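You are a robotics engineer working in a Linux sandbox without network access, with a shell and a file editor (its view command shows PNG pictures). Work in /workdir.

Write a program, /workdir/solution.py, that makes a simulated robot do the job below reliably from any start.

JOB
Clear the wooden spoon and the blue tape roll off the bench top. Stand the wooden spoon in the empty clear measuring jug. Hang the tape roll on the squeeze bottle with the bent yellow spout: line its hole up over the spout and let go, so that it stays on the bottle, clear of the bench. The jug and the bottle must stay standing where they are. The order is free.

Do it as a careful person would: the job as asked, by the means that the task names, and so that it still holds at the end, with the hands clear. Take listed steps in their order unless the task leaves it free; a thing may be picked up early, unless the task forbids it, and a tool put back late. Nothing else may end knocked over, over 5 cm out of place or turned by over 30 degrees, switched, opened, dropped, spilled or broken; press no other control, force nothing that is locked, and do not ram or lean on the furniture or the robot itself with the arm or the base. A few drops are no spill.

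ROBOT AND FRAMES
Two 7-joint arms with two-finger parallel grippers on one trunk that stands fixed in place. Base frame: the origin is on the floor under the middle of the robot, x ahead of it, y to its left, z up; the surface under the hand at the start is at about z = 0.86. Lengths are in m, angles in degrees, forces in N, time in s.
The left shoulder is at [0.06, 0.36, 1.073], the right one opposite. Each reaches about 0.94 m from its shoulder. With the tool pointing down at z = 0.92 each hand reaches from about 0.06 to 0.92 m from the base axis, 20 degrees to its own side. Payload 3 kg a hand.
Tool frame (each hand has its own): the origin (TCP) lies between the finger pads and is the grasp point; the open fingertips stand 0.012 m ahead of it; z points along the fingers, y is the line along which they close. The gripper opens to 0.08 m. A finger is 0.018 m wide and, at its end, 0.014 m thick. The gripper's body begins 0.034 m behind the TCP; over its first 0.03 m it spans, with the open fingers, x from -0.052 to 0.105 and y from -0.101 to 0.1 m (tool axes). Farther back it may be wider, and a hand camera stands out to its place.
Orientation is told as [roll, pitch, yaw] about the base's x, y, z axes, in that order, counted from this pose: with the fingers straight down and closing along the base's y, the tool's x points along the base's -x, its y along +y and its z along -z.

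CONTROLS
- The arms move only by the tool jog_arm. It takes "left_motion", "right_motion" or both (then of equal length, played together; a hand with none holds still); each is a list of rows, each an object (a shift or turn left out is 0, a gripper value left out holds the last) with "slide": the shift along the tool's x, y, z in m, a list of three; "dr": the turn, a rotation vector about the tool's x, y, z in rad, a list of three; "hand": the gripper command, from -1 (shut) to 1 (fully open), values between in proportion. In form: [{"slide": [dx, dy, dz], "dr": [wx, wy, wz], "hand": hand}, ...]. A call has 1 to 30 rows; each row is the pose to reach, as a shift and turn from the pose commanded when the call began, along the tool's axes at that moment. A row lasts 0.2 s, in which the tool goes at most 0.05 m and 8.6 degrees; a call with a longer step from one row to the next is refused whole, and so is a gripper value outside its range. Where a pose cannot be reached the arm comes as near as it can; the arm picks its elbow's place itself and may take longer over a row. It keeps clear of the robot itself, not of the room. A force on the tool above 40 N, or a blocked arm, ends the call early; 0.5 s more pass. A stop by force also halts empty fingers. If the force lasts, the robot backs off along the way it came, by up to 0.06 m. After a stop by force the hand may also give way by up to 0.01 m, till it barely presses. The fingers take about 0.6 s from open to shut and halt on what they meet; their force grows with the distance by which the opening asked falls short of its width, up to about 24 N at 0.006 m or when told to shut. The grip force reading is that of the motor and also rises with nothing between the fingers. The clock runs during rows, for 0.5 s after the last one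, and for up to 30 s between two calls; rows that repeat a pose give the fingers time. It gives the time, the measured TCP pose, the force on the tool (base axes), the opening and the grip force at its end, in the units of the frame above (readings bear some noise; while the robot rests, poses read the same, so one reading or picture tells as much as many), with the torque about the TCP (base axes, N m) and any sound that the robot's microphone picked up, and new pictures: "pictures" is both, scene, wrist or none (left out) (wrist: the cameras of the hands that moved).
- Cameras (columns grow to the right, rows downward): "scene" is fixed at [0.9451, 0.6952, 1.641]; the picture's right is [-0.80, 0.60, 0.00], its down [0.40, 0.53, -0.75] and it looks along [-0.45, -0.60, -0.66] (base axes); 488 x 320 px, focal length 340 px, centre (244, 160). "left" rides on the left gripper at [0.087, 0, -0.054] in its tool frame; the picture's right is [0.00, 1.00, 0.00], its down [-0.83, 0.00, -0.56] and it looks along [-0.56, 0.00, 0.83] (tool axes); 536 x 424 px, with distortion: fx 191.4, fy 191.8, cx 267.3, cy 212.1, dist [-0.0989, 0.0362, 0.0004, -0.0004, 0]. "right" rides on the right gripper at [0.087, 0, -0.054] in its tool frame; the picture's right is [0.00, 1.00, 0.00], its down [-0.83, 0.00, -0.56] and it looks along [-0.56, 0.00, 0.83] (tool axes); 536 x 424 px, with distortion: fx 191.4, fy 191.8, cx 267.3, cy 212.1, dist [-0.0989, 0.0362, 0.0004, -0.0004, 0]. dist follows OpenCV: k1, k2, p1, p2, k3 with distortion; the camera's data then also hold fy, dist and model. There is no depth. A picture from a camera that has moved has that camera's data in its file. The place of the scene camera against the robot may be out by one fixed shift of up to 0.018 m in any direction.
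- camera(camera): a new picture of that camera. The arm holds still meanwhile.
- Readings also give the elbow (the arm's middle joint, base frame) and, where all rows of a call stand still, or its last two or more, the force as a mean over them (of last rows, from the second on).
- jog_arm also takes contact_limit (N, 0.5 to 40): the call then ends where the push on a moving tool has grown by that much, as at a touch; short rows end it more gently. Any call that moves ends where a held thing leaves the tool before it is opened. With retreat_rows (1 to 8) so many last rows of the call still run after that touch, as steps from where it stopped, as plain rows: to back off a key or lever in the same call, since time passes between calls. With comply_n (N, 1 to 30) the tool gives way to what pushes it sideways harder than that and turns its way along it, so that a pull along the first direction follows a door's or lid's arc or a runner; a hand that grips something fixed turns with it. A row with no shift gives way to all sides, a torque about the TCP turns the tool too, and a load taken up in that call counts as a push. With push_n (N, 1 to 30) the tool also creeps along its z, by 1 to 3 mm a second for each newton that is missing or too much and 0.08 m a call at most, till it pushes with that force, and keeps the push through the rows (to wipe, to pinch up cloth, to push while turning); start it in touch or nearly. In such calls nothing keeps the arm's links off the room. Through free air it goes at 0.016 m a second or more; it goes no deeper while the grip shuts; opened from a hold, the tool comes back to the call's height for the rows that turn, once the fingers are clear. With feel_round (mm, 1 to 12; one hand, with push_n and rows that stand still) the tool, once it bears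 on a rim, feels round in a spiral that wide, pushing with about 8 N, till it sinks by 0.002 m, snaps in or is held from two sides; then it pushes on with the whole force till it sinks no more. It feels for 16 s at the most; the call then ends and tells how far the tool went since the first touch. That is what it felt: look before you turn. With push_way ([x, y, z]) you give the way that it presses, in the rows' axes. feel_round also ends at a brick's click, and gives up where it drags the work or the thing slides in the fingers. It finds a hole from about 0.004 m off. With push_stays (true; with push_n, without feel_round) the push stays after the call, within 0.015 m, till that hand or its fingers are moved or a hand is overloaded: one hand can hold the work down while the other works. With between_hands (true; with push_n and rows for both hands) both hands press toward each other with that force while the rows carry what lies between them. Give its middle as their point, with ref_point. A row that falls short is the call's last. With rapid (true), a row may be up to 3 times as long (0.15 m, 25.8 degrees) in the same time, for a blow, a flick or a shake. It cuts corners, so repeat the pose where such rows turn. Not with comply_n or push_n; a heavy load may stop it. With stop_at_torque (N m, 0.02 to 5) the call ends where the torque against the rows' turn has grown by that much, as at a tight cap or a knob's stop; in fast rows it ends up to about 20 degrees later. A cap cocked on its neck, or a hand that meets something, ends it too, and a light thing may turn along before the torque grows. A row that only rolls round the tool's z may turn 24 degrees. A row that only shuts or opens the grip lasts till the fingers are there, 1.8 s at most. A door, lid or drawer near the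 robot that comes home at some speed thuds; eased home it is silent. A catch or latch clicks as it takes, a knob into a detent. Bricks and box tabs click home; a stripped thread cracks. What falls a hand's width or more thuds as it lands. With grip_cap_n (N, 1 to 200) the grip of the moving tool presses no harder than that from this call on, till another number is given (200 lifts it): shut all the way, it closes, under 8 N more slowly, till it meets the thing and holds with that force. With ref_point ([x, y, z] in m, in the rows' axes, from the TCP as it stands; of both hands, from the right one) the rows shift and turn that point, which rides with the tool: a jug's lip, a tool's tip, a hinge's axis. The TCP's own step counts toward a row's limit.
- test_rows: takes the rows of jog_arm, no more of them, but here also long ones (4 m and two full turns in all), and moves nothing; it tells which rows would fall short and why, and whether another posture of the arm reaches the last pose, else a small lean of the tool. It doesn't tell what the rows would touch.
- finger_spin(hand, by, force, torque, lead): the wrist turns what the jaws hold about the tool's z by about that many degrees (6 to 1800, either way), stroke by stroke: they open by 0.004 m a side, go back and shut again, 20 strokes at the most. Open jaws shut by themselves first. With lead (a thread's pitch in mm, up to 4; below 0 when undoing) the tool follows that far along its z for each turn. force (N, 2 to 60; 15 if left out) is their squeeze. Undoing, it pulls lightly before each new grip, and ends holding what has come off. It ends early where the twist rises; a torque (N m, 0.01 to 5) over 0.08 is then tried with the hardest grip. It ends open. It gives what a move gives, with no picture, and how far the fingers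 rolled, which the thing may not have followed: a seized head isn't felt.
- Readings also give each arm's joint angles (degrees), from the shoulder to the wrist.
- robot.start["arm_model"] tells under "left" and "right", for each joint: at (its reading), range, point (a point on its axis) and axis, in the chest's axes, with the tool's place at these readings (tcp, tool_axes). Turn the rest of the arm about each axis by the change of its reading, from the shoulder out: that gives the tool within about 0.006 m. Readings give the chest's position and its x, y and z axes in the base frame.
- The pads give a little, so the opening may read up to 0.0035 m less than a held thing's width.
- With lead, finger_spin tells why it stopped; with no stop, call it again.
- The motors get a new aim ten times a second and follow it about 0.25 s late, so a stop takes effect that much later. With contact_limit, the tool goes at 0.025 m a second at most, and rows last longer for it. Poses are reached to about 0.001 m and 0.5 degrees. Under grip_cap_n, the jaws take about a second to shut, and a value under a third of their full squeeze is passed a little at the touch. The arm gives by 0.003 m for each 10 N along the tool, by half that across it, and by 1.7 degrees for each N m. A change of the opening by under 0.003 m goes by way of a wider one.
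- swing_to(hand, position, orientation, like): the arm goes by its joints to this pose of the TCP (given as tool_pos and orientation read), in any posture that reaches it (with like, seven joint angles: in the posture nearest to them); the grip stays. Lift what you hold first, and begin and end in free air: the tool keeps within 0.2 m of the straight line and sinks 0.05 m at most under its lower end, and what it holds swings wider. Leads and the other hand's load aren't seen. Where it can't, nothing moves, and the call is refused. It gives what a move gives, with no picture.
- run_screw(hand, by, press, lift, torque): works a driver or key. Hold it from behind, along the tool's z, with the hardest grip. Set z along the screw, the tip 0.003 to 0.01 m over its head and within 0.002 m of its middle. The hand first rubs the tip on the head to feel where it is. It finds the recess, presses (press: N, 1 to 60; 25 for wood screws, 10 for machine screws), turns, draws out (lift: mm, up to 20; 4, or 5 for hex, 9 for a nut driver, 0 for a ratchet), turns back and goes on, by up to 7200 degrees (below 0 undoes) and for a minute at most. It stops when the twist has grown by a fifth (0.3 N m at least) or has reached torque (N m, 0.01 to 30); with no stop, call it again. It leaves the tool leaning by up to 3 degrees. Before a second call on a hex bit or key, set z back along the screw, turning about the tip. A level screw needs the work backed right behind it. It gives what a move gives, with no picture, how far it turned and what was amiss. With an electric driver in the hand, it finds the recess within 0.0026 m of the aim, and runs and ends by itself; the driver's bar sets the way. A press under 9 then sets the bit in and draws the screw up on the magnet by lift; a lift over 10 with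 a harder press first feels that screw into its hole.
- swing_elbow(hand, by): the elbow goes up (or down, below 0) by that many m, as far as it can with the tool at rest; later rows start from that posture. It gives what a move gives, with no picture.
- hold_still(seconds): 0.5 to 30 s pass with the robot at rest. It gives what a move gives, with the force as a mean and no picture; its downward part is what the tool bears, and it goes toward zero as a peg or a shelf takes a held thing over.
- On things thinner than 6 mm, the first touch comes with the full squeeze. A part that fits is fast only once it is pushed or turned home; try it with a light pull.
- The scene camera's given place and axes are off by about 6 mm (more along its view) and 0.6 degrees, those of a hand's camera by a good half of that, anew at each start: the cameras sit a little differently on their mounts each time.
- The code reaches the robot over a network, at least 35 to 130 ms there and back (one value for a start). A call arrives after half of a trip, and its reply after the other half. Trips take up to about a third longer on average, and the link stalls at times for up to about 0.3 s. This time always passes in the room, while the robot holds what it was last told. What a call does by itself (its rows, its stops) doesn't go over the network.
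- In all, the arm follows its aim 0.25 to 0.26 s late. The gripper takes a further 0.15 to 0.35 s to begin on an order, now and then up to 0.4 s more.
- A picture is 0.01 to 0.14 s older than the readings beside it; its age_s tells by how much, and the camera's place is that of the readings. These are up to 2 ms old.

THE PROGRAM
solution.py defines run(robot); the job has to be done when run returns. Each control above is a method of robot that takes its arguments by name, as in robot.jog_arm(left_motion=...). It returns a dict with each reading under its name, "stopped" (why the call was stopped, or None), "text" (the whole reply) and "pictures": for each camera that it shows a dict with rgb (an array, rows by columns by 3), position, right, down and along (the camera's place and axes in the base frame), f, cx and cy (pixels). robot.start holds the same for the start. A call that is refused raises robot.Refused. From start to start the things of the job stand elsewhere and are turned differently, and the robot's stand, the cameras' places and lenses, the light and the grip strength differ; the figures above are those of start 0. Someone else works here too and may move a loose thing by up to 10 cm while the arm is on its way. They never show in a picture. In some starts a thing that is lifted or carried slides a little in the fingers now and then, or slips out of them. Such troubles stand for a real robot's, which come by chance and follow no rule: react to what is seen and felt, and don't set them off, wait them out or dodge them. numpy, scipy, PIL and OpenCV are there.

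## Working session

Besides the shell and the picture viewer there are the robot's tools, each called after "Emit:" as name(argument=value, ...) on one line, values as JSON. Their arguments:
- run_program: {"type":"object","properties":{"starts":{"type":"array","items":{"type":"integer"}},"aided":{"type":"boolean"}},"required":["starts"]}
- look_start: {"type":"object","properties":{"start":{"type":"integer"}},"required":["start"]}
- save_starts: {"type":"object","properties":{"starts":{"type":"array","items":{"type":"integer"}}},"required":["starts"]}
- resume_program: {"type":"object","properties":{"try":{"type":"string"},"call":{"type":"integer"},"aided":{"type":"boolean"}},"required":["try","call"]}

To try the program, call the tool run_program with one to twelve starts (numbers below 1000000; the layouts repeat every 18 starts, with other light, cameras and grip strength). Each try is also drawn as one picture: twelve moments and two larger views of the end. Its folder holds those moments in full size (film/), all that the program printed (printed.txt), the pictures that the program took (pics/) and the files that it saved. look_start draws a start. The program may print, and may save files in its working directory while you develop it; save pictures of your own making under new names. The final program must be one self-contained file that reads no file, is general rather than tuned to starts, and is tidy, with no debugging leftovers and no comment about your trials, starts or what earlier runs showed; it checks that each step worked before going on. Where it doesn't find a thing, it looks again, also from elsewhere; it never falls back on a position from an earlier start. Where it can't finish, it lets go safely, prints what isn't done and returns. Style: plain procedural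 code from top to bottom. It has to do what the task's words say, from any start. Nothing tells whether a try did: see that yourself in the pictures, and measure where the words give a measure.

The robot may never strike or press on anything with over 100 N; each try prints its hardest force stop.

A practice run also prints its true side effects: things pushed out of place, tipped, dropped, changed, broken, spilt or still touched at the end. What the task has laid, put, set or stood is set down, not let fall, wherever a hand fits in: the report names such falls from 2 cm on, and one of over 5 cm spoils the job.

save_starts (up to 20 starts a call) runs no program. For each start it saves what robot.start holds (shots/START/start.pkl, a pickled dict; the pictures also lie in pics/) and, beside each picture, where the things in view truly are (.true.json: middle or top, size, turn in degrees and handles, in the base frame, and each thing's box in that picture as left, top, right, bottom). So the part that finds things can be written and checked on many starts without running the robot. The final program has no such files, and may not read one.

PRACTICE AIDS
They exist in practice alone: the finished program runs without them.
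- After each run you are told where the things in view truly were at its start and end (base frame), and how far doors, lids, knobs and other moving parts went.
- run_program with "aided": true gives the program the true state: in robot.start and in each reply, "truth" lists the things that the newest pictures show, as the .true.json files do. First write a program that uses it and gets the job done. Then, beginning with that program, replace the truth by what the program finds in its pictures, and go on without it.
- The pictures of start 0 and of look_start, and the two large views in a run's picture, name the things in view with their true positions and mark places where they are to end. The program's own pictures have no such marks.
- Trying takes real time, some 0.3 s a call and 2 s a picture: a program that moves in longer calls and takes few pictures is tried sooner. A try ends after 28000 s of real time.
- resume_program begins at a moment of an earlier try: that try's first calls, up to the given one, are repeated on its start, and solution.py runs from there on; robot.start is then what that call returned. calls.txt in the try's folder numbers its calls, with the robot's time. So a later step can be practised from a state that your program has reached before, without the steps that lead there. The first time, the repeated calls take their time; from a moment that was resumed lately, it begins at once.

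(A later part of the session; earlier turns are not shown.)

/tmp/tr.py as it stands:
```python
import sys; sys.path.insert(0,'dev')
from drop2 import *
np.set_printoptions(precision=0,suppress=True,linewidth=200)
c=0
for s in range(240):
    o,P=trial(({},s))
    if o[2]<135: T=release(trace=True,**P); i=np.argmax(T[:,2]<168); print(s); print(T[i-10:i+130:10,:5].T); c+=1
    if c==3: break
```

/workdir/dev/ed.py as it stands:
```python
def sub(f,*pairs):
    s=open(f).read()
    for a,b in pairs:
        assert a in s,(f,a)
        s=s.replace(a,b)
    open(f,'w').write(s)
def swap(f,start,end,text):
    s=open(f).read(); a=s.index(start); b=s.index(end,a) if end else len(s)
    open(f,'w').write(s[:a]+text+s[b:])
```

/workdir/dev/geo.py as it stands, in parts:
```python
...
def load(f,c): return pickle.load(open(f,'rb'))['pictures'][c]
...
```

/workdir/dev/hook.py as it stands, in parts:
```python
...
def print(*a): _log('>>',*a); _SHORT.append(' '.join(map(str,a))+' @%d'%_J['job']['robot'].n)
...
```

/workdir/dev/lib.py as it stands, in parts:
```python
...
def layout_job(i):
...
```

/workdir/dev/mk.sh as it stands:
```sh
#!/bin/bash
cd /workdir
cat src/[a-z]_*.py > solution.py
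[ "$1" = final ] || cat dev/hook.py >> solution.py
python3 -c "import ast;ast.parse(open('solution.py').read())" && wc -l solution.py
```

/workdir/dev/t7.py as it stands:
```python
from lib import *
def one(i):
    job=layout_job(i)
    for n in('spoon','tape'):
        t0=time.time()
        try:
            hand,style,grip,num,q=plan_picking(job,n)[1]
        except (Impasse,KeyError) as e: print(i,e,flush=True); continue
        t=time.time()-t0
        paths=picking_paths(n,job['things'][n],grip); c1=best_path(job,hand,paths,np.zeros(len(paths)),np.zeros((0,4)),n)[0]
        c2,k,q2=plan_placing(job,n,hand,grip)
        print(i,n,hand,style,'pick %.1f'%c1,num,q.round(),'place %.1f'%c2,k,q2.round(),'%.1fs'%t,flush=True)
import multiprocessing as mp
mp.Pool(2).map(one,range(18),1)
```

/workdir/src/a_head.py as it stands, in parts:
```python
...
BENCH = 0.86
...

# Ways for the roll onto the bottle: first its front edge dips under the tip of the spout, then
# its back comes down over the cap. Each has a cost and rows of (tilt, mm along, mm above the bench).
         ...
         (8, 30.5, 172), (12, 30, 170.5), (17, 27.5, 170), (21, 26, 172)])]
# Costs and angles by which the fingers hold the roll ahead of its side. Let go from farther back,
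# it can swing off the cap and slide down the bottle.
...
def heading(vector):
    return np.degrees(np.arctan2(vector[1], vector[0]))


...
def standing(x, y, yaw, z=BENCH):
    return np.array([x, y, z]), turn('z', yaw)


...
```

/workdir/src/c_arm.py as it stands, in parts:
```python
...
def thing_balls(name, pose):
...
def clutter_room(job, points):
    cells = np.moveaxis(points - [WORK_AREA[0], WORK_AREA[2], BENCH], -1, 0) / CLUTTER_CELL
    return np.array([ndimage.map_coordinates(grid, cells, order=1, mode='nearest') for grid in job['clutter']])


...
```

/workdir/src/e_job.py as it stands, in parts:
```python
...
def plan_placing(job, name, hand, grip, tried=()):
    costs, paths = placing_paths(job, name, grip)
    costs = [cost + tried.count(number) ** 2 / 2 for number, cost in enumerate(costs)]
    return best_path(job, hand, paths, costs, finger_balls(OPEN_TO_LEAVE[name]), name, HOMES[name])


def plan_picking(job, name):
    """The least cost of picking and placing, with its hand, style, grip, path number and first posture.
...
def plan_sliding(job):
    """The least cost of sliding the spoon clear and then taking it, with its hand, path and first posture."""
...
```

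```bash
cd /workdir && python3 - <<'E'
exec(open('dev/ed.py').read())
swap('src/a_head.py','# Ways for the roll onto the bottle','# Costs and angles by which',"""# Ways for the roll onto the bottle, each with a cost and rows of (tilt, mm along, mm above the bench).
# In the first three its front edge dips under the tip of the spout, then its back comes down over the
# cap; in the last it comes down level round both. Steep ways leave more room, flat ones need less reach.
THREADINGS = [
    (0, [(20, 50, 265), (50, 66, 230), (58, 64, 202), (62, 48, 192), (62, 30, 192),
         (48, 20, 188), (36, 20, 182), (28, 22, 176), (21, 26, 172)]),
    (1.5, [(20, 50, 265), (38, 60, 230), (42, 60, 206), (50, 52, 196), (50, 40, 190),
           (50, 28, 186), (44, 20, 186), (32, 22, 178), (21, 26, 172)]),
    (5, [(20, 50, 265), (34, 56, 224), (38, 54, 204), (40, 42, 195), (40, 30, 184),
         (36, 22, 182), (32, 22, 178), (28, 22, 176), (21, 26, 172)]),
    (7.5, [(0, 25, 265), (0, 25, 225), (0, 28, 196), (0, 31, 184), (2, 31.5, 177),
           (8, 30.5, 172), (12, 30, 170.5), (17, 27.5, 170), (21, 26, 172)])]
""")
E
bash dev/mk.sh; awk 'length>120' src/*.py; time OMP_NUM_THREADS=1 python3 dev/t7.py | sort -n | grep tape; cat dev/t63.py; grep -n "def layout_job" -A22 dev/lib.py
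```

```text
1416 solution.py
0 tape left 6 pick 0.2 1 [ -4.   6.  -6. 135.  -3.  19.   8.] place 4.1 0 [  31.   15.   -6.   90.    2.   86. -104.] 2.2s
1 tape left 6 pick 0.2 23 [  1.   6.   9. 135.   3.  19.  -8.] place 4.1 0 [ 2. 26.  5. 77.  4. 69. 36.] 2.9s
2 tape left 8 pick 0.1 9 [  1.  -1.  10. 134. -12.  64. -27.] place 4.3 0 [   7.   -6.    5.  120.    2.   56. -112.] 2.9s
3 tape left 2 pick 0.3 2 [   9.   19.   -7.  115.  -16.   30. -135.] place 4.2 0 [ -1.  15.  11.  90.   5.  82. -29.] 2.0s
4 tape left 6 pick 0.2 1 [ -9.   5.  -5. 137.  -0.  18.   2.] place 4.2 0 [  20.    2.   -3.  107.   -4.   81. -128.] 2.3s
5 tape left 2 pick 0.2 4 [  18.   34.  -13.   89.  -14.   51. -104.] place 4.1 0 [ 15.  29.  16.  70.  -3.  92. -50.] 2.4s
6 tape left 8 pick 0.2 5 [ 13.  28. -14.  99. -17.  51. -94.] place 4.2 0 [   7.   10.    7.  101.   -1.   59. -104.] 2.2s
7 tape left 6 pick 0.3 4 [  4.  39.  -5.  80. -18.  52.  70.] place 11.6 12 [  0.  24.  13.  84.   1.  54. -18.] 1.7s
8 tape left 6 pick 0.3 3 [  9.  17. -19. 119. -13.  30.  47.] place 3.9 0 [  1.  -6.   5. 118.  11.  68. -15.] 2.2s
9 tape left 10 pick 0.3 14 [-3. 37.  8. 80. 13. 91. 31.] place 5.0 2 [  -2.   11.   15.   99.    3.   57. -182.] 2.2s
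10 tape left 8 pick 0.2 5 [ 15.  22. -14. 107. -19.  49. -91.] place 4.2 0 [   1.   17.    8.   90.   -2.   62. -109.] 2.1s
11 tape left 8 pick 0.1 11 [-10.   8.   9. 123.  -7.  69. -12.] place 4.2 0 [  -3.    7.    7.  104.    1.   59. -114.] 2.1s
12 tape left 6 pick 0.2 1 [  2.  14.  -9. 123.  -2.  23.  10.] place 4.2 0 [  31.    4.   -4.  104.   -4.   81. -126.] 2.8s
13 tape left 8 pick 0.5 4 [  18.   48.  -13.   66.  -10.   61. -105.] place 4.3 0 [19. 11. -8. 95. -7. 80. 24.] 2.2s
14 tape left 2 pick 0.2 12 [ 2. 31.  9. 88. -1. 81. 10.] place 4.2 0 [-13. -15.   2. 126.   8.  76. -30.] 3.1s
15 tape left 8 pick 0.3 9 [ -9.  48.  12.  60. -23.  87. -40.] place 4.5 0 [ -10.    2.   10.  110.   11.   67. -186.] 2.1s
16 tape left 3 pick 1.5 16 [ -2.  55. -12.  49.  16.  82.  48.] place 10.1 10 [   5.   26.    2.   73.   -4.   94. -172.] 2.3s
17 tape left 8 pick 0.2 12 [ 4. 31. -6. 87.  3. 82. -3.] place 4.2 0 [ 29.   3.  -9. 105.  -4.  81.  51.] 2.8s
from lib import *
def one(i):
    job=layout_job(i); base=dict(job['things']); rng=np.random.default_rng(i); out=[]
    for kind,cnt in(('moved',8),('drop',6),('bottle',8)):
      k=0
      while k<cnt:
        a=rng.uniform(0,2*np.pi); r=rng.uniform(.05,.1); d=np.array([np.cos(a),np.sin(a),0]); m='bottle' if kind=='bottle' else 'tape'
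        if kind=='moved': p=shifted(base['tape'],r*d)
        elif kind=='bottle': p=(base['bottle'][0]+r*d,turn('z',rng.uniform(0,360)))
        else: p=(base['tape'][0]+rng.uniform(0,1)*(base['bottle'][0]-base['tape'][0])*[1,1,0]+rng.uniform(0,.15)*d,np.eye(3))
        B=thing_balls(m,p); O=np.vstack([thing_balls(n,q) for n,q in base.items() if n!=m]); O=O[O[:,2]<BENCH+.06] if m=='tape' else O
        low=B.copy(); low[:,2]=BENCH+.01
        if (cdist(B[:,:2],O[:,:2])-O[:,3]-B[:,3:]).min()<0.0 or (clutter_room(job,low[:,:3])[1]-B[:,3]).min()<0.0 or p[0][0]<0.48 or np.linalg.norm(p[0][:2]-base['tape' if m=='bottle' else 'bottle'][0][:2])<.095: continue
        k+=1; job['things']={**base,m:p}
        c,plan=plan_picking(job,'tape'); c2=plan_placing(job,'tape',plan[0],plan[2])[0] if plan else np.inf
        out.append((i,kind,c,c2,p[0][:2].round(3),round(heading(p[1][:,0])),plan and plan[:2]))
    return out
import multiprocessing as mp
R=sum(mp.Pool(2).map(one,range(18),1),[])
for m in('moved','drop','bottle'):
    A=np.array([r[2:4] for r in R if r[1]==m]); print(m,len(A),'total>10,16,24,inf',[(A[:,0]>t).sum() for t in (10,16,24,1e9)],'place inf',np.isinf(A[:,1]).sum())
for r in R:
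    if r[2]>14: print(r[0],r[1],'%.1f %.1f'%r[2:4],*r[4:])
26:def layout_job(i):
27-    s=pickle.load(open(f'shots/{i}/start.pkl','rb')); ts=list(truth0(i).values())
28-    f=glob.glob(f'runs/011_start{i+18}/survey.pkl')
29-    if f:
30-        D=pickle.load(open(f[0],'rb')); V=[tview(d,list(d['pictures'])[0]) for d in D[1:]]; ts=sum([d['truth'] for d in D],[])
31-    else: V=[tview(s,h) for h in('left','right','scene')]
32-    job={'now':dict(s),'arms':{h:arm_model(s,h) for h in HANDS},'things':true_poses(ts),'held':None,'failed':[]}
33-    job['clutter']=map_clutter(V+[tview(s,h) for h in HANDS],job['things'])
34-    for h in HANDS:
35-        arm=job['arms'][h]; p=(PARKED*[1,HANDS[h],1],TOOL_DOWN)
36-        q,m=solve_arm(arm,first_guesses(arm,p[0][None])[1:2],stacked([p]),40); job['now'][h+'_joint angles']=q[0]
37-    return job
38-def shots(run): return pickle.load(open(f'runs/{run}/shots.pkl','rb'))['shots']
39-def shot(run,n): return [d for d in shots(run) if d['n']>=n][0]
40-def local_view(d):
41-    h=list(d['pictures'])[0]; v=tview(d,h,d['cam'].get(h,np.zeros(3))); return moved_view(v,inverse(tpose(d,h))),tpose(d,h)
42-def zoom(v,name,items,box,k=4):
43-    """items: (parts,pose,colour)"""
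44-    src=v['rgb'] if name=='rgb' else np.repeat((255*v[name]).astype(np.uint8)[...,None],3,-1)
45-    src=(src*(0.6+0.4*v['valid'][...,None])).astype(np.uint8)
46-    im=cv2.resize(np.ascontiguousarray(src[box[2]:box[3],box[0]:box[1]]),None,fx=k,fy=k,interpolation=cv2.INTER_CUBIC)
47-    for parts,pose,col in items:
48-        for n,P,s,_ in parts:
real	1m9.481s
user	2m4.014s
sys	0m5.887s
```

```bash
cd /workdir && sed -i 's/    (7.5, \[(0, 25, 265), (0, 25, 225)/    (8, [(0, 25, 265), (0, 25, 225)/; s/^           (8, 30.5, 172), (12, 30, 170.5)/         (8, 30.5, 172), (12, 30, 170.5)/' src/a_head.py && sed -n 46,60p src/a_head.py && cat > dev/t70.py <<'E'
from lib import *
import multiprocessing as mp
def frame(i):
    return None
def table(i):
    job=layout_job(i); t=job['things']; s=pickle.load(open(f'shots/{i}/start.pkl','rb'))
    return i,{n:(p[0][:2].round(3).tolist(),round(heading(p[1][:,0]))) for n,p in t.items()}
for r in mp.Pool(2).map(table,range(18),1): print(r)
E
OMP_NUM_THREADS=1 python3 dev/t70.py; grep -o "upright clamp handle middle [^]]*]" -r runs/0{49,50,51,52}*/ 2>/dev/null | head -3; cat dev/tr.py; python3 -c "
import json,glob
for i in range(18):
    out={}
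    for f in glob.glob(f'shots/{i}/pics/*.true.json'):
        d=json.load(open(f)); d=d if isinstance(d,list) else d.get('things',d)
        for t in d: out[t['name']]=t.get('centre') or t.get('top')
    print(i,{k:v for k,v in out.items() if 'clamp' in k or 'disp' in k})
"
```

```text
                  [0.014, 0.2075, 0.003], [0.029, 0.206, 0.003], [0.040, 0.200, 0.003],
                  [0.050, 0.189, 0.0026], [0.065, 0.171, 0.0013]])

# Ways for the roll onto the bottle, each with a cost and rows of (tilt, mm along, mm above the bench).
# In the first three its front edge dips under the tip of the spout, then its back comes down over the
# cap; in the last it comes down level round both. Steep ways leave more room, flat ones need less reach.
THREADINGS = [
    (0, [(20, 50, 265), (50, 66, 230), (58, 64, 202), (62, 48, 192), (62, 30, 192),
         (48, 20, 188), (36, 20, 182), (28, 22, 176), (21, 26, 172)]),
    (1.5, [(20, 50, 265), (38, 60, 230), (42, 60, 206), (50, 52, 196), (50, 40, 190),
           (50, 28, 186), (44, 20, 186), (32, 22, 178), (21, 26, 172)]),
    (5, [(20, 50, 265), (34, 56, 224), (38, 54, 204), (40, 42, 195), (40, 30, 184),
         (36, 22, 182), (32, 22, 178), (28, 22, 176), (21, 26, 172)]),
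    (8, [(0, 25, 265), (0, 25, 225), (0, 28, 196), (0, 31, 184), (2, 31.5, 177),
         (8, 30.5, 172), (12, 30, 170.5), (17, 27.5, 170), (21, 26, 172)])]
(0, {'spoon': ([0.586, -0.191], 11), 'tape': ([0.638, 0.416], 0), 'bottle': ([0.578, 0.186], -100), 'jug': ([0.621, -0.419], -107)})
(1, {'spoon': ([0.783, -0.043], -97), 'tape': ([0.611, 0.215], 0), 'bottle': ([0.771, 0.175], 59), 'jug': ([0.607, -0.212], 15)})
(2, {'spoon': ([0.49, -0.005], -75), 'tape': ([0.534, 0.344], 0), 'bottle': ([0.64, 0.162], 85), 'jug': ([0.5, -0.417], -17)})
(3, {'spoon': ([0.636, -0.007], -17), 'tape': ([0.693, 0.394], 0), 'bottle': ([0.656, 0.15], 113), 'jug': ([0.617, -0.42], 50)})
(4, {'spoon': ([0.717, -0.019], -48), 'tape': ([0.621, 0.449], 0), 'bottle': ([0.577, 0.303], -118), 'jug': ([0.681, -0.431], -31)})
(5, {'spoon': ([0.732, -0.047], -91), 'tape': ([0.743, 0.331], 0), 'bottle': ([0.587, -0.009], 72), 'jug': ([0.576, -0.185], 21)})
(6, {'spoon': ([0.628, -0.003], 83), 'tape': ([0.787, 0.382], 0), 'bottle': ([0.73, 0.134], 90), 'jug': ([0.55, -0.427], -151)})
(7, {'spoon': ([0.589, 0.099], 113), 'tape': ([0.862, 0.377], 0), 'bottle': ([0.738, 0.163], 1), 'jug': ([0.751, -0.391], 113)})
(8, {'spoon': ([0.558, 0.012], -89), 'tape': ([0.72, 0.443], 0), 'bottle': ([0.517, 0.223], 12), 'jug': ([0.585, -0.247], 3)})
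(9, {'spoon': ([0.653, -0.141], -87), 'tape': ([0.654, 0.317], 0), 'bottle': ([0.639, 0.162], 0), 'jug': ([0.537, -0.403], -92)})
(10, {'spoon': ([0.601, 0.088], -41), 'tape': ([0.755, 0.367], 0), 'bottle': ([0.78, 0.184], 90), 'jug': ([0.699, -0.253], 79)})
(11, {'spoon': ([0.563, 0.124], -131), 'tape': ([0.557, 0.434], 0), 'bottle': ([0.73, 0.234], 90), 'jug': ([0.559, -0.233], -14)})
(12, {'spoon': ([0.648, -0.013], -51), 'tape': ([0.697, 0.393], 0), 'bottle': ([0.566, 0.207], -126), 'jug': ([0.518, -0.356], 155)})
(13, {'spoon': ([0.681, 0.027], 15), 'tape': ([0.883, 0.249], 0), 'bottle': ([0.684, 0.348], -140), 'jug': ([0.628, -0.144], 89)})
(14, {'spoon': ([0.536, -0.118], 136), 'tape': ([0.673, 0.208], 0), 'bottle': ([0.532, 0.335], 135), 'jug': ([0.583, -0.376], -34)})
(15, {'spoon': ([0.61, 0.002], -33), 'tape': ([0.808, 0.465], 0), 'bottle': ([0.585, 0.261], 26), 'jug': ([0.574, -0.264], -70)})
(16, {'spoon': ([0.619, 0.064], -4), 'tape': ([0.865, 0.418], 0), 'bottle': ([0.651, 0.362], -13), 'jug': ([0.718, -0.347], 52)})
(17, {'spoon': ([0.6, -0.018], 153), 'tape': ([0.684, 0.416], 0), 'bottle': ([0.578, 0.264], -122), 'jug': ([0.536, -0.191], 0)})
import pickle,json,sys
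def truth(i):
    T={}
    for c in ['scene','left','right']:
        for t in json.load(open(f'shots/{i}/pics/000_{c}.true.json'))['things']:
            T[t['name']]=t
    return T
if __name__=='__main__':
  for i in range(18):
    s=pickle.load(open(f'shots/{i}/start.pkl','rb'))
    print(i,s['left_tool_pos'],s['right_tool_pos'],s['chest position'],s['pictures']['scene']['position'])
    for n,t in truth(i).items():
        if 'clamp' in n or n=='cloudy jug': continue
        print('   ',n[:14],t.get('centre',t.get('top')),t.get('size'),t.get('yaw'),t.get('foot_top_z'),t.get('handles',''))
0 {'upright clamp handle': [0.907, 0.069, 1.062]}
1 {}
2 {'dispenser trigger': [0.937, -0.17, 1.057], 'upright clamp handle': [0.807, 0.069, 1.062], 'upright clamp screw': [0.818, 0.068, 0.986], 'batter dispenser': [0.976, -0.149, 1.037], 'right clamp': [0.768, -0.273, 0.816], 'middle clamp': [0.756, -0.047, 0.816]}
3 {'upright clamp handle': [0.907, 0.069, 1.062]}
4 {}
5 {'upright clamp handle': [0.907, 0.019, 1.062]}
6 {'upright clamp handle': [0.907, 0.019, 1.062], 'upright clamp screw': [0.918, 0.018, 0.986]}
7 {}
8 {'upright clamp handle': [0.857, 0.069, 1.062], 'upright clamp screw': [0.868, 0.068, 0.986]}
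9 {'upright clamp handle': [0.907, 0.019, 1.062]}
10 {}
11 {}
12 {}
13 {}
14 {'upright clamp handle': [0.857, 0.069, 1.062], 'upright clamp screw': [0.868, 0.068, 0.986]}
15 {}
16 {}
17 {}
```

```bash
cd /workdir && cat > dev/t71.py <<'E'
from lib import *
import multiprocessing as mp
OFF={0:(0,0),2:(-.1,0),5:(0,-.05),8:(-.05,0),1:(.05,-.05),7:(.05,0),16:(.05,0),14:(-.05,0)}
RNG={'spoon':(.51,.74,-.2,.15),'jug':(.52,.70,-.43,-.13),'tape':(.55,.84,.2,.47),'bottle':(.52,.74,.04,.37)}
def one(i):
    job=layout_job(i); rng=np.random.default_rng(i); out=[]; Z={n:p[0][2] for n,p in job['things'].items()}
    for k in range(int(sys.argv[1])):
        T={}
        for n in('bottle','jug','tape','spoon'):
            for _ in range(500):
                r=RNG[n]; p=standing(rng.uniform(*r[:2])+OFF[i][0],rng.uniform(*r[2:])+OFF[i][1],rng.uniform(-180,180),Z[n])
                B=thing_balls(n,p); low=B[:,:3].copy(); low[:,2]=BENCH+.01
                if (clutter_room(job,low)[1]-B[:,3]).min()<0.01: continue
                if T:
                    O=np.vstack([thing_balls(a,q) for a,q in T.items()])
                    if (cdist(B[:,:2],O[:,:2])-O[:,3]-B[:,3:]).min()<0.025: continue
                break
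            T[n]=p
        for n in('spoon','tape'):
            job['things']=dict(T); c,plan=plan_picking(job,n); c2=plan_placing(job,n,plan[0],plan[2])[0] if plan else np.inf
            out.append((i,n,c,c2,{a:(*q[0][:2].round(3).tolist(),round(heading(q[1][:,0]))) for a,q in T.items()},plan and plan[:2]))
    return out
R=sum(mp.Pool(2).map(one,list(OFF),1),[])
pickle.dump(R,open('dev/t71.pkl','wb'))
for m in('spoon','tape'):
    A=np.array([r[2:4] for r in R if r[1]==m]); print(m,len(A),'total>6,10,14,24,inf',[int((A[:,0]>t).sum()) for t in (6,10,14,24,1e9)],'place inf',np.isinf(A[:,1]).sum())
for r in R:
    if r[2]>13: print(r[0],r[1],'%.1f %.1f'%r[2:4],*r[4:])
E
bash dev/mk.sh; time OMP_NUM_THREADS=1 python3 dev/t71.py 22
```

```text
1416 solution.py
spoon 176 total>6,10,14,24,inf [25, 14, 11, 1, 1] place inf 8
tape 176 total>6,10,14,24,inf [25, 9, 4, 2, 0] place inf 0
2 spoon 19.0 0.3 {'bottle': (0.556, 0.253, 66), 'jug': (0.555, -0.166, 151), 'tape': (0.73, 0.428, 6), 'spoon': (0.413, 0.117, -95)} ('right', 0)
5 spoon 18.4 inf {'bottle': (0.645, 0.255, -87), 'jug': (0.577, -0.214, 0), 'tape': (0.828, 0.188, 102), 'spoon': (0.619, -0.084, 137)} ('right', 32)
5 spoon inf inf {'bottle': (0.549, 0.16, -90), 'jug': (0.582, -0.235, -37), 'tape': (0.777, 0.154, 180), 'spoon': (0.661, -0.183, -46)} None
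8 spoon 17.9 inf {'bottle': (0.48, 0.21, 66), 'jug': (0.617, -0.215, 97), 'tape': (0.679, 0.389, -31), 'spoon': (0.568, -0.074, 49)} ('right', 30)
1 spoon 19.0 inf {'bottle': (0.612, 0.017, 128), 'jug': (0.725, -0.217, -10), 'tape': (0.679, 0.152, 52), 'spoon': (0.75, 0.06, 58)} ('left', 32)
7 spoon 18.2 inf {'bottle': (0.708, 0.25, -114), 'jug': (0.581, -0.307, 95), 'tape': (0.836, 0.397, -139), 'spoon': (0.68, 0.12, -163)} ('left', 32)
7 tape 27.4 4.2 {'bottle': (0.739, 0.331, -109), 'jug': (0.673, -0.238, 39), 'tape': (0.839, 0.417, -62), 'spoon': (0.597, -0.191, 54)} ('left', 0)
7 spoon 13.0 0.3 {'bottle': (0.735, 0.336, -135), 'jug': (0.603, -0.19, 52), 'tape': (0.844, 0.41, -38), 'spoon': (0.707, -0.135, 93)} ('right', 22)
7 tape 28.7 4.7 {'bottle': (0.735, 0.336, -135), 'jug': (0.603, -0.19, 52), 'tape': (0.844, 0.41, -38), 'spoon': (0.707, -0.135, 93)} ('left', 4)
7 tape 14.0 12.1 {'bottle': (0.737, 0.278, -20), 'jug': (0.638, -0.304, -168), 'tape': (0.845, 0.346, -40), 'spoon': (0.686, 0.053, -43)} ('left', 0)
7 tape 13.9 13.2 {'bottle': (0.739, 0.062, -10), 'jug': (0.576, -0.336, -68), 'tape': (0.809, 0.323, -160), 'spoon': (0.617, -0.062, -98)} ('left', 10)
16 tape 13.7 13.0 {'bottle': (0.787, 0.303, 5), 'jug': (0.704, -0.338, -56), 'tape': (0.607, 0.428, 176), 'spoon': (0.641, 0.055, 163)} ('left', 4)
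16 tape 16.1 4.2 {'bottle': (0.722, 0.329, 127), 'jug': (0.73, -0.262, -19), 'tape': (0.851, 0.406, 19), 'spoon': (0.656, -0.024, 154)} ('left', 2)
14 spoon 16.2 4.3 {'bottle': (0.639, 0.042, -91), 'jug': (0.633, -0.382, -154), 'tape': (0.527, 0.34, -45), 'spoon': (0.562, -0.072, -72)} ('right', 26)
14 spoon 21.2 inf {'bottle': (0.66, 0.276, -92), 'jug': (0.507, -0.137, 131), 'tape': (0.523, 0.241, 161), 'spoon': (0.581, -0.061, 103)} ('left', 33)
14 spoon 18.3 inf {'bottle': (0.489, 0.048, -12), 'jug': (0.58, -0.353, -132), 'tape': (0.556, 0.25, -162), 'spoon': (0.494, -0.154, -34)} ('right', 32)
14 spoon 22.3 0.2 {'bottle': (0.548, 0.182, 95), 'jug': (0.581, -0.168, 11), 'tape': (0.725, 0.405, -105), 'spoon': (0.55, -0.021, 19)} ('left', 13)
14 spoon 19.2 inf {'bottle': (0.576, 0.082, 155), 'jug': (0.637, -0.36, -23), 'tape': (0.662, 0.392, 29), 'spoon': (0.641, 0.047, -113)} ('left', 22)
real	5m48.547s
user	11m3.844s
sys	0m2.538s
```

```bash
cd /workdir && cat > dev/t72.py <<'E'
from lib import *
import multiprocessing as mp
R=[r for r in pickle.load(open('dev/t71.pkl','rb')) if r[1]=='spoon' and r[2]>12]
def one(r):
    job=layout_job(r[0]); Z={n:p[0][2] for n,p in job['things'].items()}
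    job['things']={n:standing(*v,Z[n]) for n,v in r[4].items()}; t=time.time()
    c,p=plan_sliding(job); return r[0],'%.1f'%r[2],'slide %.1f'%c,p and p[0],'%.0fs'%(time.time()-t)
for o in mp.Pool(2).map(one,R,1): print(o)
E
time OMP_NUM_THREADS=1 python3 dev/t72.py; cat src/b_vision.py
```

```text
(2, '19.0', 'slide 15.6', 'right', '10s')
(5, '18.4', 'slide 6.3', 'right', '11s')
(5, 'inf', 'slide 6.6', 'right', '10s')
(8, '17.9', 'slide 6.2', 'right', '9s')
(1, '19.0', 'slide 19.1', 'left', '7s')
(7, '18.2', 'slide 6.4', 'left', '10s')
(7, '13.0', 'slide 6.4', 'left', '8s')
(14, '16.2', 'slide 8.8', 'right', '8s')
(14, '21.2', 'slide 6.8', 'right', '11s')
(14, '18.3', 'slide 8.3', 'right', '10s')
(14, '22.3', 'slide 8.0', 'right', '8s')
(14, '19.2', 'slide 9.8', 'right', '9s')
# ---------------------------------------------------------------- pictures

def project(view, points):
    """Pixel coordinates of points; those outside the lens's field land off the picture."""
    local = (points - view['position']) @ view['axes']
    depth = np.maximum(local[..., 2], 1e-3)
    x, y = local[..., 0] / depth, local[..., 1] / depth
    k1, k2, p1, p2, k3 = view['dist']
    r2 = np.minimum(x * x + y * y, 6.0)
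    gain = 1 + r2 * (k1 + r2 * (k2 + r2 * k3))
    u = x * gain + 2 * p1 * x * y + p2 * (r2 + 2 * x * x)
    v = y * gain + 2 * p2 * x * y + p1 * (r2 + 2 * y * y)
    offset = np.stack([u, v], -1) * view['focal']
    return view['centre'] + offset / np.maximum(np.linalg.norm(offset, axis=-1, keepdims=True) / FAR_OFF, 1)


def outline(view, points, samples, offsets=(0,)):
    """Pixels spread evenly round the outline of a convex body, each also moved along it by the offsets."""
    rays = points - view['position']
    rays /= np.linalg.norm(rays, axis=1, keepdims=True)
    middle = rays.mean(0)
    upright = view['axes'][:, 1] - middle * (view['axes'][:, 1] @ middle) / (middle @ middle)
    flat = rays @ np.stack([np.cross(upright, middle), upright], 1) / np.maximum(rays @ middle, 1e-3)[:, None]
    corners = cv2.convexHull(flat.astype(np.float32), returnPoints=False)[:, 0]
    loop = points[np.append(corners, corners[0])]
    run = np.append(0, np.cumsum(np.linalg.norm(np.diff(loop, axis=0), axis=1)))
    at = (run[corners.argmin()] + np.arange(samples)[:, None] * run[-1] / samples + offsets) % run[-1]
    return project(view, np.stack([np.interp(at, run, column) for column in loop.T], -1))


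def paint(mask, view, points, value):
    """Fill the part of a picture that a convex body covers."""
    cv2.fillPoly(mask, [np.round(16 * outline(view, points, 240)).astype(np.int32)], value, cv2.LINE_AA, 4)


def sample(image, pixels):
    return ndimage.map_coordinates(image, [pixels[..., 1], pixels[..., 0]], order=1)


def ramp(values, low, high):
    return np.clip((values - low) / (high - low), 0, 1).astype(np.float32)


def moved_view(view, pose):
    return {**view, 'position': placed(pose, view['position']), 'axes': pose[1] @ view['axes']}


def gripper_shapes(width):
    """Corner points, in the tool frame, of convex pieces that cover the fingers and the body."""
    pieces = [[(0, 0.013), (0.015, 0.013), (0.015, -0.006), (0, -0.006)],
              [(0.007, -0.004), (0.016, -0.004), (0.029, -0.021), (0.029, -0.04), (0.013, -0.04)]]
    fingers = [[[x, side * (width / 2 + y), z] for y, z in piece for x in (-0.0105, 0.0105)]
               for piece in pieces for side in (-1, 1)]
    body = [[[0.021, y + dy, z] for dy in (0, 0.02) for z in (-0.034, -0.07)] for y in np.arange(-0.1, 0.09, 0.02)]
    return fingers + body


def held_shapes(name, pose):
    """Convex pieces that cover a held thing, with a little to spare."""
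    if name == 'spoon':
        return [placed(pose, ball([0, 0, 0], 0.002)[:, None] + part[1]).reshape(-1, 3) for part in spoon_parts()]
    section = np.array([circle(r, z, 24) for r in (0.036, 0.0615) for z in (-0.011, 0.011)])
    return [placed(pose, section[:, [k - 1, k]]).reshape(-1, 3) for k in range(24)]


def blank(view, shapes):
    for shape in shapes:
        paint(view['valid'], view, np.array(shape), 0.0)


def make_view(picture):
    """Camera model and colour maps of a picture; colours count from the bench's own."""
    view = {'position': np.array(picture['position'], float),
            'axes': np.stack([picture[k] for k in ('right', 'down', 'along')], 1),
            'focal': np.array([picture['f'], picture.get('fy', picture['f'])]),
            'centre': np.array([picture['cx'], picture['cy']]) - 0.5,
            'dist': picture.get('dist', np.zeros(5))}
    log = np.log(cv2.GaussianBlur(picture['rgb'].astype(np.float32), (0, 0), 0.6) + 6)
    red, blue, light = log[..., 0] - log[..., 1], log[..., 2] - log[..., 1], log[..., 1]
    wood = (red > 0.02) & (red < 0.3) & (blue < -0.2) & (blue > -0.65)
    if wood.sum() < 500:
        wood[:] = True
    wood &= light >= np.median(light[wood])
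    red, blue, light = (c - np.median(c[wood]) for c in (red, blue, light))
    cool = blue - red
    # Grain, shade and glare change how strong the bench's colour is, but hardly its hue.
    hue = red + 0.35 * blue
    hue -= np.percentile(hue[wood], 70)
    disc = cv2.getStructuringElement(cv2.MORPH_ELLIPSE, (7, 7))
    line = np.maximum(cv2.morphologyEx(light, cv2.MORPH_BLACKHAT, disc),
                      cv2.morphologyEx(light, cv2.MORPH_TOPHAT, disc))
    view['tape'] = ramp(cool, 0.55, 1.0) * ramp(light - blue, -1.0, -1.25)
    view['blue'] = ramp(cool, 0.55, 0.85)
    view['grey'] = ramp(cool, 0.08, 0.32) * ramp(cool, 0.9, 0.7) * ramp(light, -1.2, -0.9)
    view['yellow'] = ramp(-blue, 0.06, 0.3) * ramp(red, 0.15, 0.08)
    view['spoon'] = ramp(hue, 0.03, 0.085) * ramp(red, 0.0, 0.05) * ramp(red, 0.45, 0.35)
    view['dark'] = ramp(light, -0.35, -1.1)
    view['black'] = ramp(cv2.erode(light, np.ones((3, 3))), -1.0, -1.4)
    view['hole'] = ramp(light, -0.5, -0.8) * ramp(cool, 0.2, 0.05)
    view['line'] = ramp(line, 0.03, 0.3)
    view['bare'] = ramp(cool, 0.28, 0.2) * ramp(red, 0.3, 0.2) * ramp(light, -0.8, -0.6)
    view['plain'] = cv2.erode(view['bare'] * (1 - view['yellow']), np.ones((3, 3)))
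    view['plain'] *= ramp(cv2.blur(view['line'], (5, 5)), 0.3, 0.1)
    view['valid'] = np.ones(light.shape, np.float32)
    return view


def plan_view(views, name, z, area, cell):
    """One colour map of several views, laid onto the level plane at height z."""
    xs, ys = np.arange(area[0], area[1], cell), np.arange(area[2], area[3], cell)
    points = np.stack(np.meshgrid(xs, ys, [z], indexing='ij'), -1)[:, :, 0]
    total, weight = 0.0, 0.0
    for view in views:
        pixels = project(view, points)
        seen = sample(view['valid'], pixels) / np.sum((points - view['position']) ** 2, -1)
        total, weight = total + seen * sample(view[name], pixels), weight + seen
    return (total / np.maximum(weight, 1e-6)).astype(np.float32)


def stencil(inside, outside, cell):
    """A filter that gives the mean over the inside points less the mean over the outside ones."""
    half = int(np.abs(np.vstack([inside, outside])[:, :2]).max() / cell) + 2
    kernel = np.zeros((2 * half + 1, 2 * half + 1), np.float32)
    for points, sign in ((inside, 1), (outside, -1)):
        index = np.round(points[:, :2] / cell).astype(int) + half
        np.add.at(kernel, tuple(index.T), sign / len(points))
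    return kernel


def matched(plan, inside, outside, cell):
    return cv2.filter2D(plan, -1, stencil(inside, outside, cell), borderType=cv2.BORDER_CONSTANT)


def peaks(scores, area, cell, count):
    """Places (x, y, score, index) of the highest separate peaks of a score map."""
    index = np.argwhere(scores == ndimage.maximum_filter(scores, int(0.04 / cell)))
    index = index[np.argsort(-scores[tuple(index.T)])[:count]]
    return [(area[0] + i * cell, area[2] + j * cell, scores[i, j], (i, j)) for i, j in index]


def outline_score(views, parts, pose, reach, least=0.4):
    """Mean colour contrast across the outlines of a thing's convex parts.

    A part is (colour map, points, sign, number of samples); reach is in pixels. Hidden
    stretches are left out of the mean, as long as the least share of the outline shows.
    """
    total, seen, count = 0.0, 0.0, 0
    for view in views:
        for name, points, sign, samples in parts:
            edge = outline(view, placed(pose, points), samples, (-0.001, 0, 0.001))
            normal = (edge[:, 2] - edge[:, 0])[:, ::-1] * [1, -1]
            normal /= np.linalg.norm(normal, axis=1, keepdims=True) + 1e-9
            pixels = edge[:, 1] + reach * np.array([-1, -0.4, 0.4, 1])[:, None, None] * normal
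            weight = sample(view['valid'], pixels).min(0)
            total += sign * weight @ ([0.5, 0.5, -0.5, -0.5] @ sample(view[name], pixels))
            seen, count = seen + weight.sum(), count + samples
    return total / max(seen, least * count)


def climb(score, start, steps, reaches):
    """Maximise score(values, reach), from a wide reach to a narrow one."""
    values, steps = np.array(start, float), np.array(steps, float)
    for reach in reaches:
        simplex = np.vstack([np.zeros(len(values)), np.eye(len(values)) * reach / reaches[0]])
        best = optimize.minimize(lambda d: -score(values + d * steps, reach), simplex[0], method='Nelder-Mead',
                                 options={'initial_simplex': simplex, 'xatol': 0.02, 'fatol': 1e-3,
                                          'maxfev': 70 * len(values)})
        values = values + best.x * steps
    return values, -best.fun


# ---------------------------------------------------------------- finding the things

def spoon_parts():
    bowl = np.vstack([circle(1.0, 0.0) * [0.044, 0.0238, 0] + [0.1055, 0, 0.005],
                      circle(1.0, 0.0) * [0.034, 0.012, 0] + [0.102, 0, -0.004]])
    handle = np.vstack([ball([-0.1435, 0, 0], 0.0061), ball([0.066, 0, 0], 0.0049)])
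    return [('spoon', handle, 1, 90), ('spoon', bowl, 1, 50)]


def tape_parts(face=1):
    outer = np.vstack([circle(TAPE_OUTER, z, 48) for z in (-TAPE_HALF, TAPE_HALF)])
    return [('tape', outer, 1, 80), ('tape', circle(TAPE_CORE, face * TAPE_HALF, 48), -1, 60)]


def bottle_parts():
    profile = [(0.034, 0.0), (0.037, 0.005), (0.037, 0.103), (0.0345, 0.116), (0.029, 0.129), (0.021, 0.142)]
    parts = [('grey', np.vstack([circle(r, z) for r, z in profile]), 1, 60),
             ('yellow', np.vstack([circle(0.0212, z) for z in (0.143, 0.164)]), 1, 60)]
    balls = [ball([x, 0, z], r) for x, z, r in SPOUT]
    for piece in ((0, 1), (3, 4), (5, 6, 7)):
        parts.append(('yellow', np.vstack([balls[k] for k in piece]), 1, 14 * len(piece)))
    return parts


def refit(views, name, guess):
    """Pose and score of a thing that rests on the bench close to the guess."""
    if name == 'jug':
        return fit_jug(views, *guess[0][:2], heading(guess[1][:, 0]))
    parts = {'spoon': spoon_parts, 'tape': tape_parts, 'bottle': bottle_parts}[name]()
    freedoms = [[0.005, 0, 0, 0, 0, 0], [0, 0.005, 0, 0, 0, 0], [0, 0, 0, 0, 0, 4]]
    return fit_free(views, parts, guess, np.array(freedoms[:2] if name == 'tape' else freedoms))


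def bare_share(views, points):
    """The share of some places on the bench that shows bare, as far as they can be seen."""
    seen, bare = np.array([[sample(view[name], project(view, points)) for view in views] for name in ('valid', 'bare')])
    return np.vdot(seen, bare) / (seen.sum() + 1)


def find_spoon(views, area):
    """The best outline of a spoon that has bare bench round it."""
    cell, z = 0.003, BENCH + 0.006
    plan = plan_view(views, 'spoon', z, area, cell)
    axis = np.outer(np.linspace(-0.14, 0.055, 40), [1, 0, 0])
    oval = circle(1.0, 0.0, 20)
    inside = np.vstack([axis, oval * [0.033, 0.016, 0] + [0.106, 0, 0]])
    outside = np.vstack([axis + [0, 0.016, 0], axis - [0, 0.016, 0], oval * [0.055, 0.034, 0] + [0.106, 0, 0]])
    yaws = np.arange(0, 360, 4)
    scores = np.array([matched(plan, inside @ turn('z', a).T, outside @ turn('z', a).T, cell) for a in yaws])
    fits = []
    for x, y, _, (i, j) in peaks(scores.max(0), area, cell, 2):
        pose, score = refit(views, 'spoon', standing(x, y, yaws[scores[:, i, j].argmax()], z))
        fits.append((pose, score * min(bare_share(views, placed(pose, outside)) + 0.2, 1)))
    return max(fits, key=lambda fit: fit[1])


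def find_tape(views, area):
    cell = 0.003
    plan = plan_view(views, 'tape', BENCH + 2 * TAPE_HALF, area, cell)
    scores = matched(plan, circle(0.05, 0), np.vstack([circle(0.028, 0), circle(0.08, 0)]), cell)
    x, y, _, _ = peaks(scores, area, cell, 1)[0]
    return refit(views, 'tape', standing(x, y, 0, BENCH + TAPE_HALF))


def spout_heading(views, x, y):
    """The heading at which the arch of the spout stands out most in yellow."""
    line = np.array([[np.interp(t, range(len(SPOUT)), SPOUT[:, k]) for k in (0, 1)] for t in np.linspace(2.5, 7, 20)])
    yaws = np.arange(0, 360, 2)
    points = np.stack([x + np.outer(np.cos(np.radians(yaws)), line[:, 0]),
                       y + np.outer(np.sin(np.radians(yaws)), line[:, 0]),
                       BENCH + np.tile(line[:, 1], (len(yaws), 1))], -1)
    total = 0.0
    for view in views:
        thin = cv2.morphologyEx(view['yellow'], cv2.MORPH_TOPHAT, np.ones((13, 13), np.uint8))
        total = total + sample(cv2.GaussianBlur(thin * view['valid'], (0, 0), 1.5), project(view, points)).mean(1)
    return yaws[np.argmax(total)]


def find_bottle(views, area):
    cell = 0.004
    body = sum(plan_view(views, 'grey', BENCH + z, area, cell) for z in (0.01, 0.04, 0.07)) / 3
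    cap = plan_view(views, 'yellow', BENCH + 0.154, area, cell)
    scores = matched(cap, circle(0.012, 0), circle(0.042, 0), cell) * (0.3 + cv2.blur(body, (9, 9)))
    fits = [fit_free(views, bottle_parts()[:2], standing(x, y, 0), 0.005 * np.eye(6)[:2])
            for x, y, _, _ in peaks(scores, area, cell, 3)]
    x, y, _ = max(fits, key=lambda fit: fit[1])[0][0]
    return refit(views, 'bottle', standing(x, y, spout_heading(views, x, y)))


def rim_score(views, x, y, reach):
    """How clearly the jug's rim shows as a thin line around (x, y)."""
    total, seen = 0.0, 0.0
    radii = RIM_RADIUS + 0.001 * np.array([-reach / 2, 0, reach / 2, -9, 9])
    points = radii[:, None, None] * circle(1.0, 0, 72) + [x, y, BENCH + RIM_HEIGHT]
    for view in views:
        pixels = project(view, points)
        weight = sample(view['valid'], pixels).min(0)
        line = sample(view['line'], pixels)
        total, seen = total + weight @ (line[:3].mean(0) - line[3:].mean(0)), seen + weight.sum()
    return total / max(seen, 36 * len(views))


def fit_jug(views, x, y, yaw):
    (x, y), score = climb(lambda v, reach: rim_score(views, *v, reach), [x, y], [0.003, 0.003], [5, 2])
    return standing(x, y, yaw), score


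def find_jug(views, area):
    """The best rim that has a dark handle beside it and bare bench under it."""
    cell = 0.002
    plan = cv2.GaussianBlur(plan_view(views, 'line', BENCH + RIM_HEIGHT, area, cell), (0, 0), 0.8)
    scores = matched(plan, circle(RIM_RADIUS, 0, 120),
                     np.vstack([circle(RIM_RADIUS + d, 0, 120) for d in (-0.01, 0.01)]), cell)
    yaws = np.arange(0, 360, 5)
    handle = np.array([[[-0.086, 0, z] for z in (0.04, 0.06, 0.08, 0.095)] @ turn('z', a).T for a in yaws])
    fits = []
    for x, y, _, _ in peaks(scores, area, cell, 5):
        (foot, _), score = fit_jug(views, x, y, 0)
        dark = np.mean([sample(v['dark'], project(v, foot + handle)).mean(1) for v in views], 0)
        on_bench = bare_share(views, foot + circle(0.05, 0))
        fits.append(((foot, turn('z', yaws[np.argmax(dark)])), score * (1 + dark.max()) / 2 * (0.3 + 0.7 * on_bench)))
    return max(fits, key=lambda fit: fit[1])


def find_standing_spoon(views, jug):
    """The spoon with its tip on the jug's floor and its handle leaning over the rim."""
    def pose(values):
        lean, x, y = np.clip(values[1:], (28, -0.04, -0.025), (44, -0.005, 0.025))
        return compose(jug, spoon_in_jug(values[0], lean, [x, y, 0.005]))

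    def score(values, reach):
        return outline_score(views, spoon_parts()[:1], pose(values), reach)

    guesses = [[toward, 37, -0.028, y] for toward in range(0, 360, 3) for y in (-0.012, 0, 0.012)]
    values, best = climb(score, max(guesses, key=lambda v: score(v, 6)), [3, 3, 0.004, 0.004], [6, 2.5])
    return pose(values), best


def find_hanging_tape(views, bottle):
    """The roll round the bottle's neck, at one of the slants at which it can come to rest."""
    fits = []
    for tilt, x, z in ((46, 17, 144), (25, 20, 165), (20, 0, 125), (0, 0, 112)):
        guess = compose(bottle, tape_on_bottle(tilt, x, z))
        pose, score = fit_free(views, tape_parts(), guess, np.eye(6)[:5] * [0.005, 0.005, 0.005, 8, 8, 0])
        height = (pose[0] - bottle[0]) @ pose[1][:, 2] / pose[1][2, 2]
        threaded = np.linalg.norm(bottle[0] + height * UP - pose[0]) < 0.045 and 0.06 < pose[0][2] - BENCH < 0.2
        fits.append((pose, score * threaded))
    return max(fits, key=lambda fit: fit[1])


def fit_free(views, parts, guess, freedoms, reaches=(8, 2.5)):
    """Refine a pose along the given freedoms, each a row (shift, turn) in the thing's own axes."""
    def pose(values):
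        change = values @ freedoms
        return compose(guess, (change[:3], turn_by(np.radians(change[3:]))))

    values, score = climb(lambda v, reach: outline_score(views, parts, pose(v), reach),
                          np.zeros(len(freedoms)), np.ones(len(freedoms)), reaches)
    return pose(values), score


def silhouette(view, parts, pose):
    mask = np.zeros(view['valid'].shape, np.uint8)
    for _, points, sign, _ in parts:
        paint(mask, view, placed(pose, points), 255 * (sign > 0))
    return mask


def fit_held(view, name, last):
    """Pose of a held thing in the tool frame, from the area that its colour fills.

    Between flat pads it can slide and swivel, but hardly shift or turn in any other way.
    """
    parts, colour, weight = tape_parts(), view['blue'], view['valid']
    if name == 'spoon':
        # Rows count by distance, since the far end fills few pixels but tells the most.
        line = np.linspace([0.08, 0, 0.02], [-0.15, 0, 0.02], 30)
        far = np.interp(range(len(weight)), project(view, line)[:, 1], cdist(line, [view['position']])[:, 0])
        parts, colour, weight = spoon_parts(), view['spoon'], weight * np.float32(10 * far[:, None]) ** 2
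    evidence = (2 * colour - 1) * weight / (1 + np.vdot(silhouette(view, parts, last), weight))

    def pose(values):
        along, deeper, swivel, aside, askew = values
        change = [along, aside, deeper], turn('z' if name == 'spoon' else 'x', askew)
        return compose((np.zeros(3), turn('y', swivel)), compose(last, change))

    def score(values, _):
        held = pose(values)
        doubt = ((inverse(held)[0][2] - HANDLE_DEPTH) / 0.02) ** 2 if name == 'spoon' else 0
        return np.vdot(silhouette(view, parts, held), evidence) - doubt - abs(values[0])

    guesses = [(along, 0, swivel, 0, 0) for along in (-0.012, 0, 0.012) for swivel in range(-60, 61, 2)]
    values, best = climb(score, max(guesses, key=lambda v: score(v, 0)), [0.006, 0.002, 3, 0.001, 1], [2, 2, 1])
    return pose(values), best


def camera_error(views):
    """How far a hand's camera sits from its given place, from where it shows the open pads."""
    pads = [('dark', np.array([[x, side * y, z] for x in (-0.009, 0.009) for y in (0.0404, 0.0494)
                               for z in (-0.0046, 0.012)]), 1, 60) for side in (-1, 1)]
    pose, score = fit_free(views, pads, (np.zeros(3), np.eye(3)), 0.003 * np.eye(6)[:3], [12, 5, 2])
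    return -pose[0] if score > 0.3 else np.zeros(3)
real	1m19.634s
user	2m24.840s
sys	0m3.228s
```

```bash
cd /workdir && bash dev/mk.sh final && awk 'length>120' solution.py; python3 -m pyflakes solution.py 2>&1 | head; grep -n -i "truth\|open(\|pickle\|debug\|trial\|start [0-9]" solution.py; md5sum solution.py; cp solution.py final_v2.py
```

```text
1352 solution.py
python3.13: No module named pyflakes
313c35df7e12312f4eb053b60fc4e213  solution.py
```

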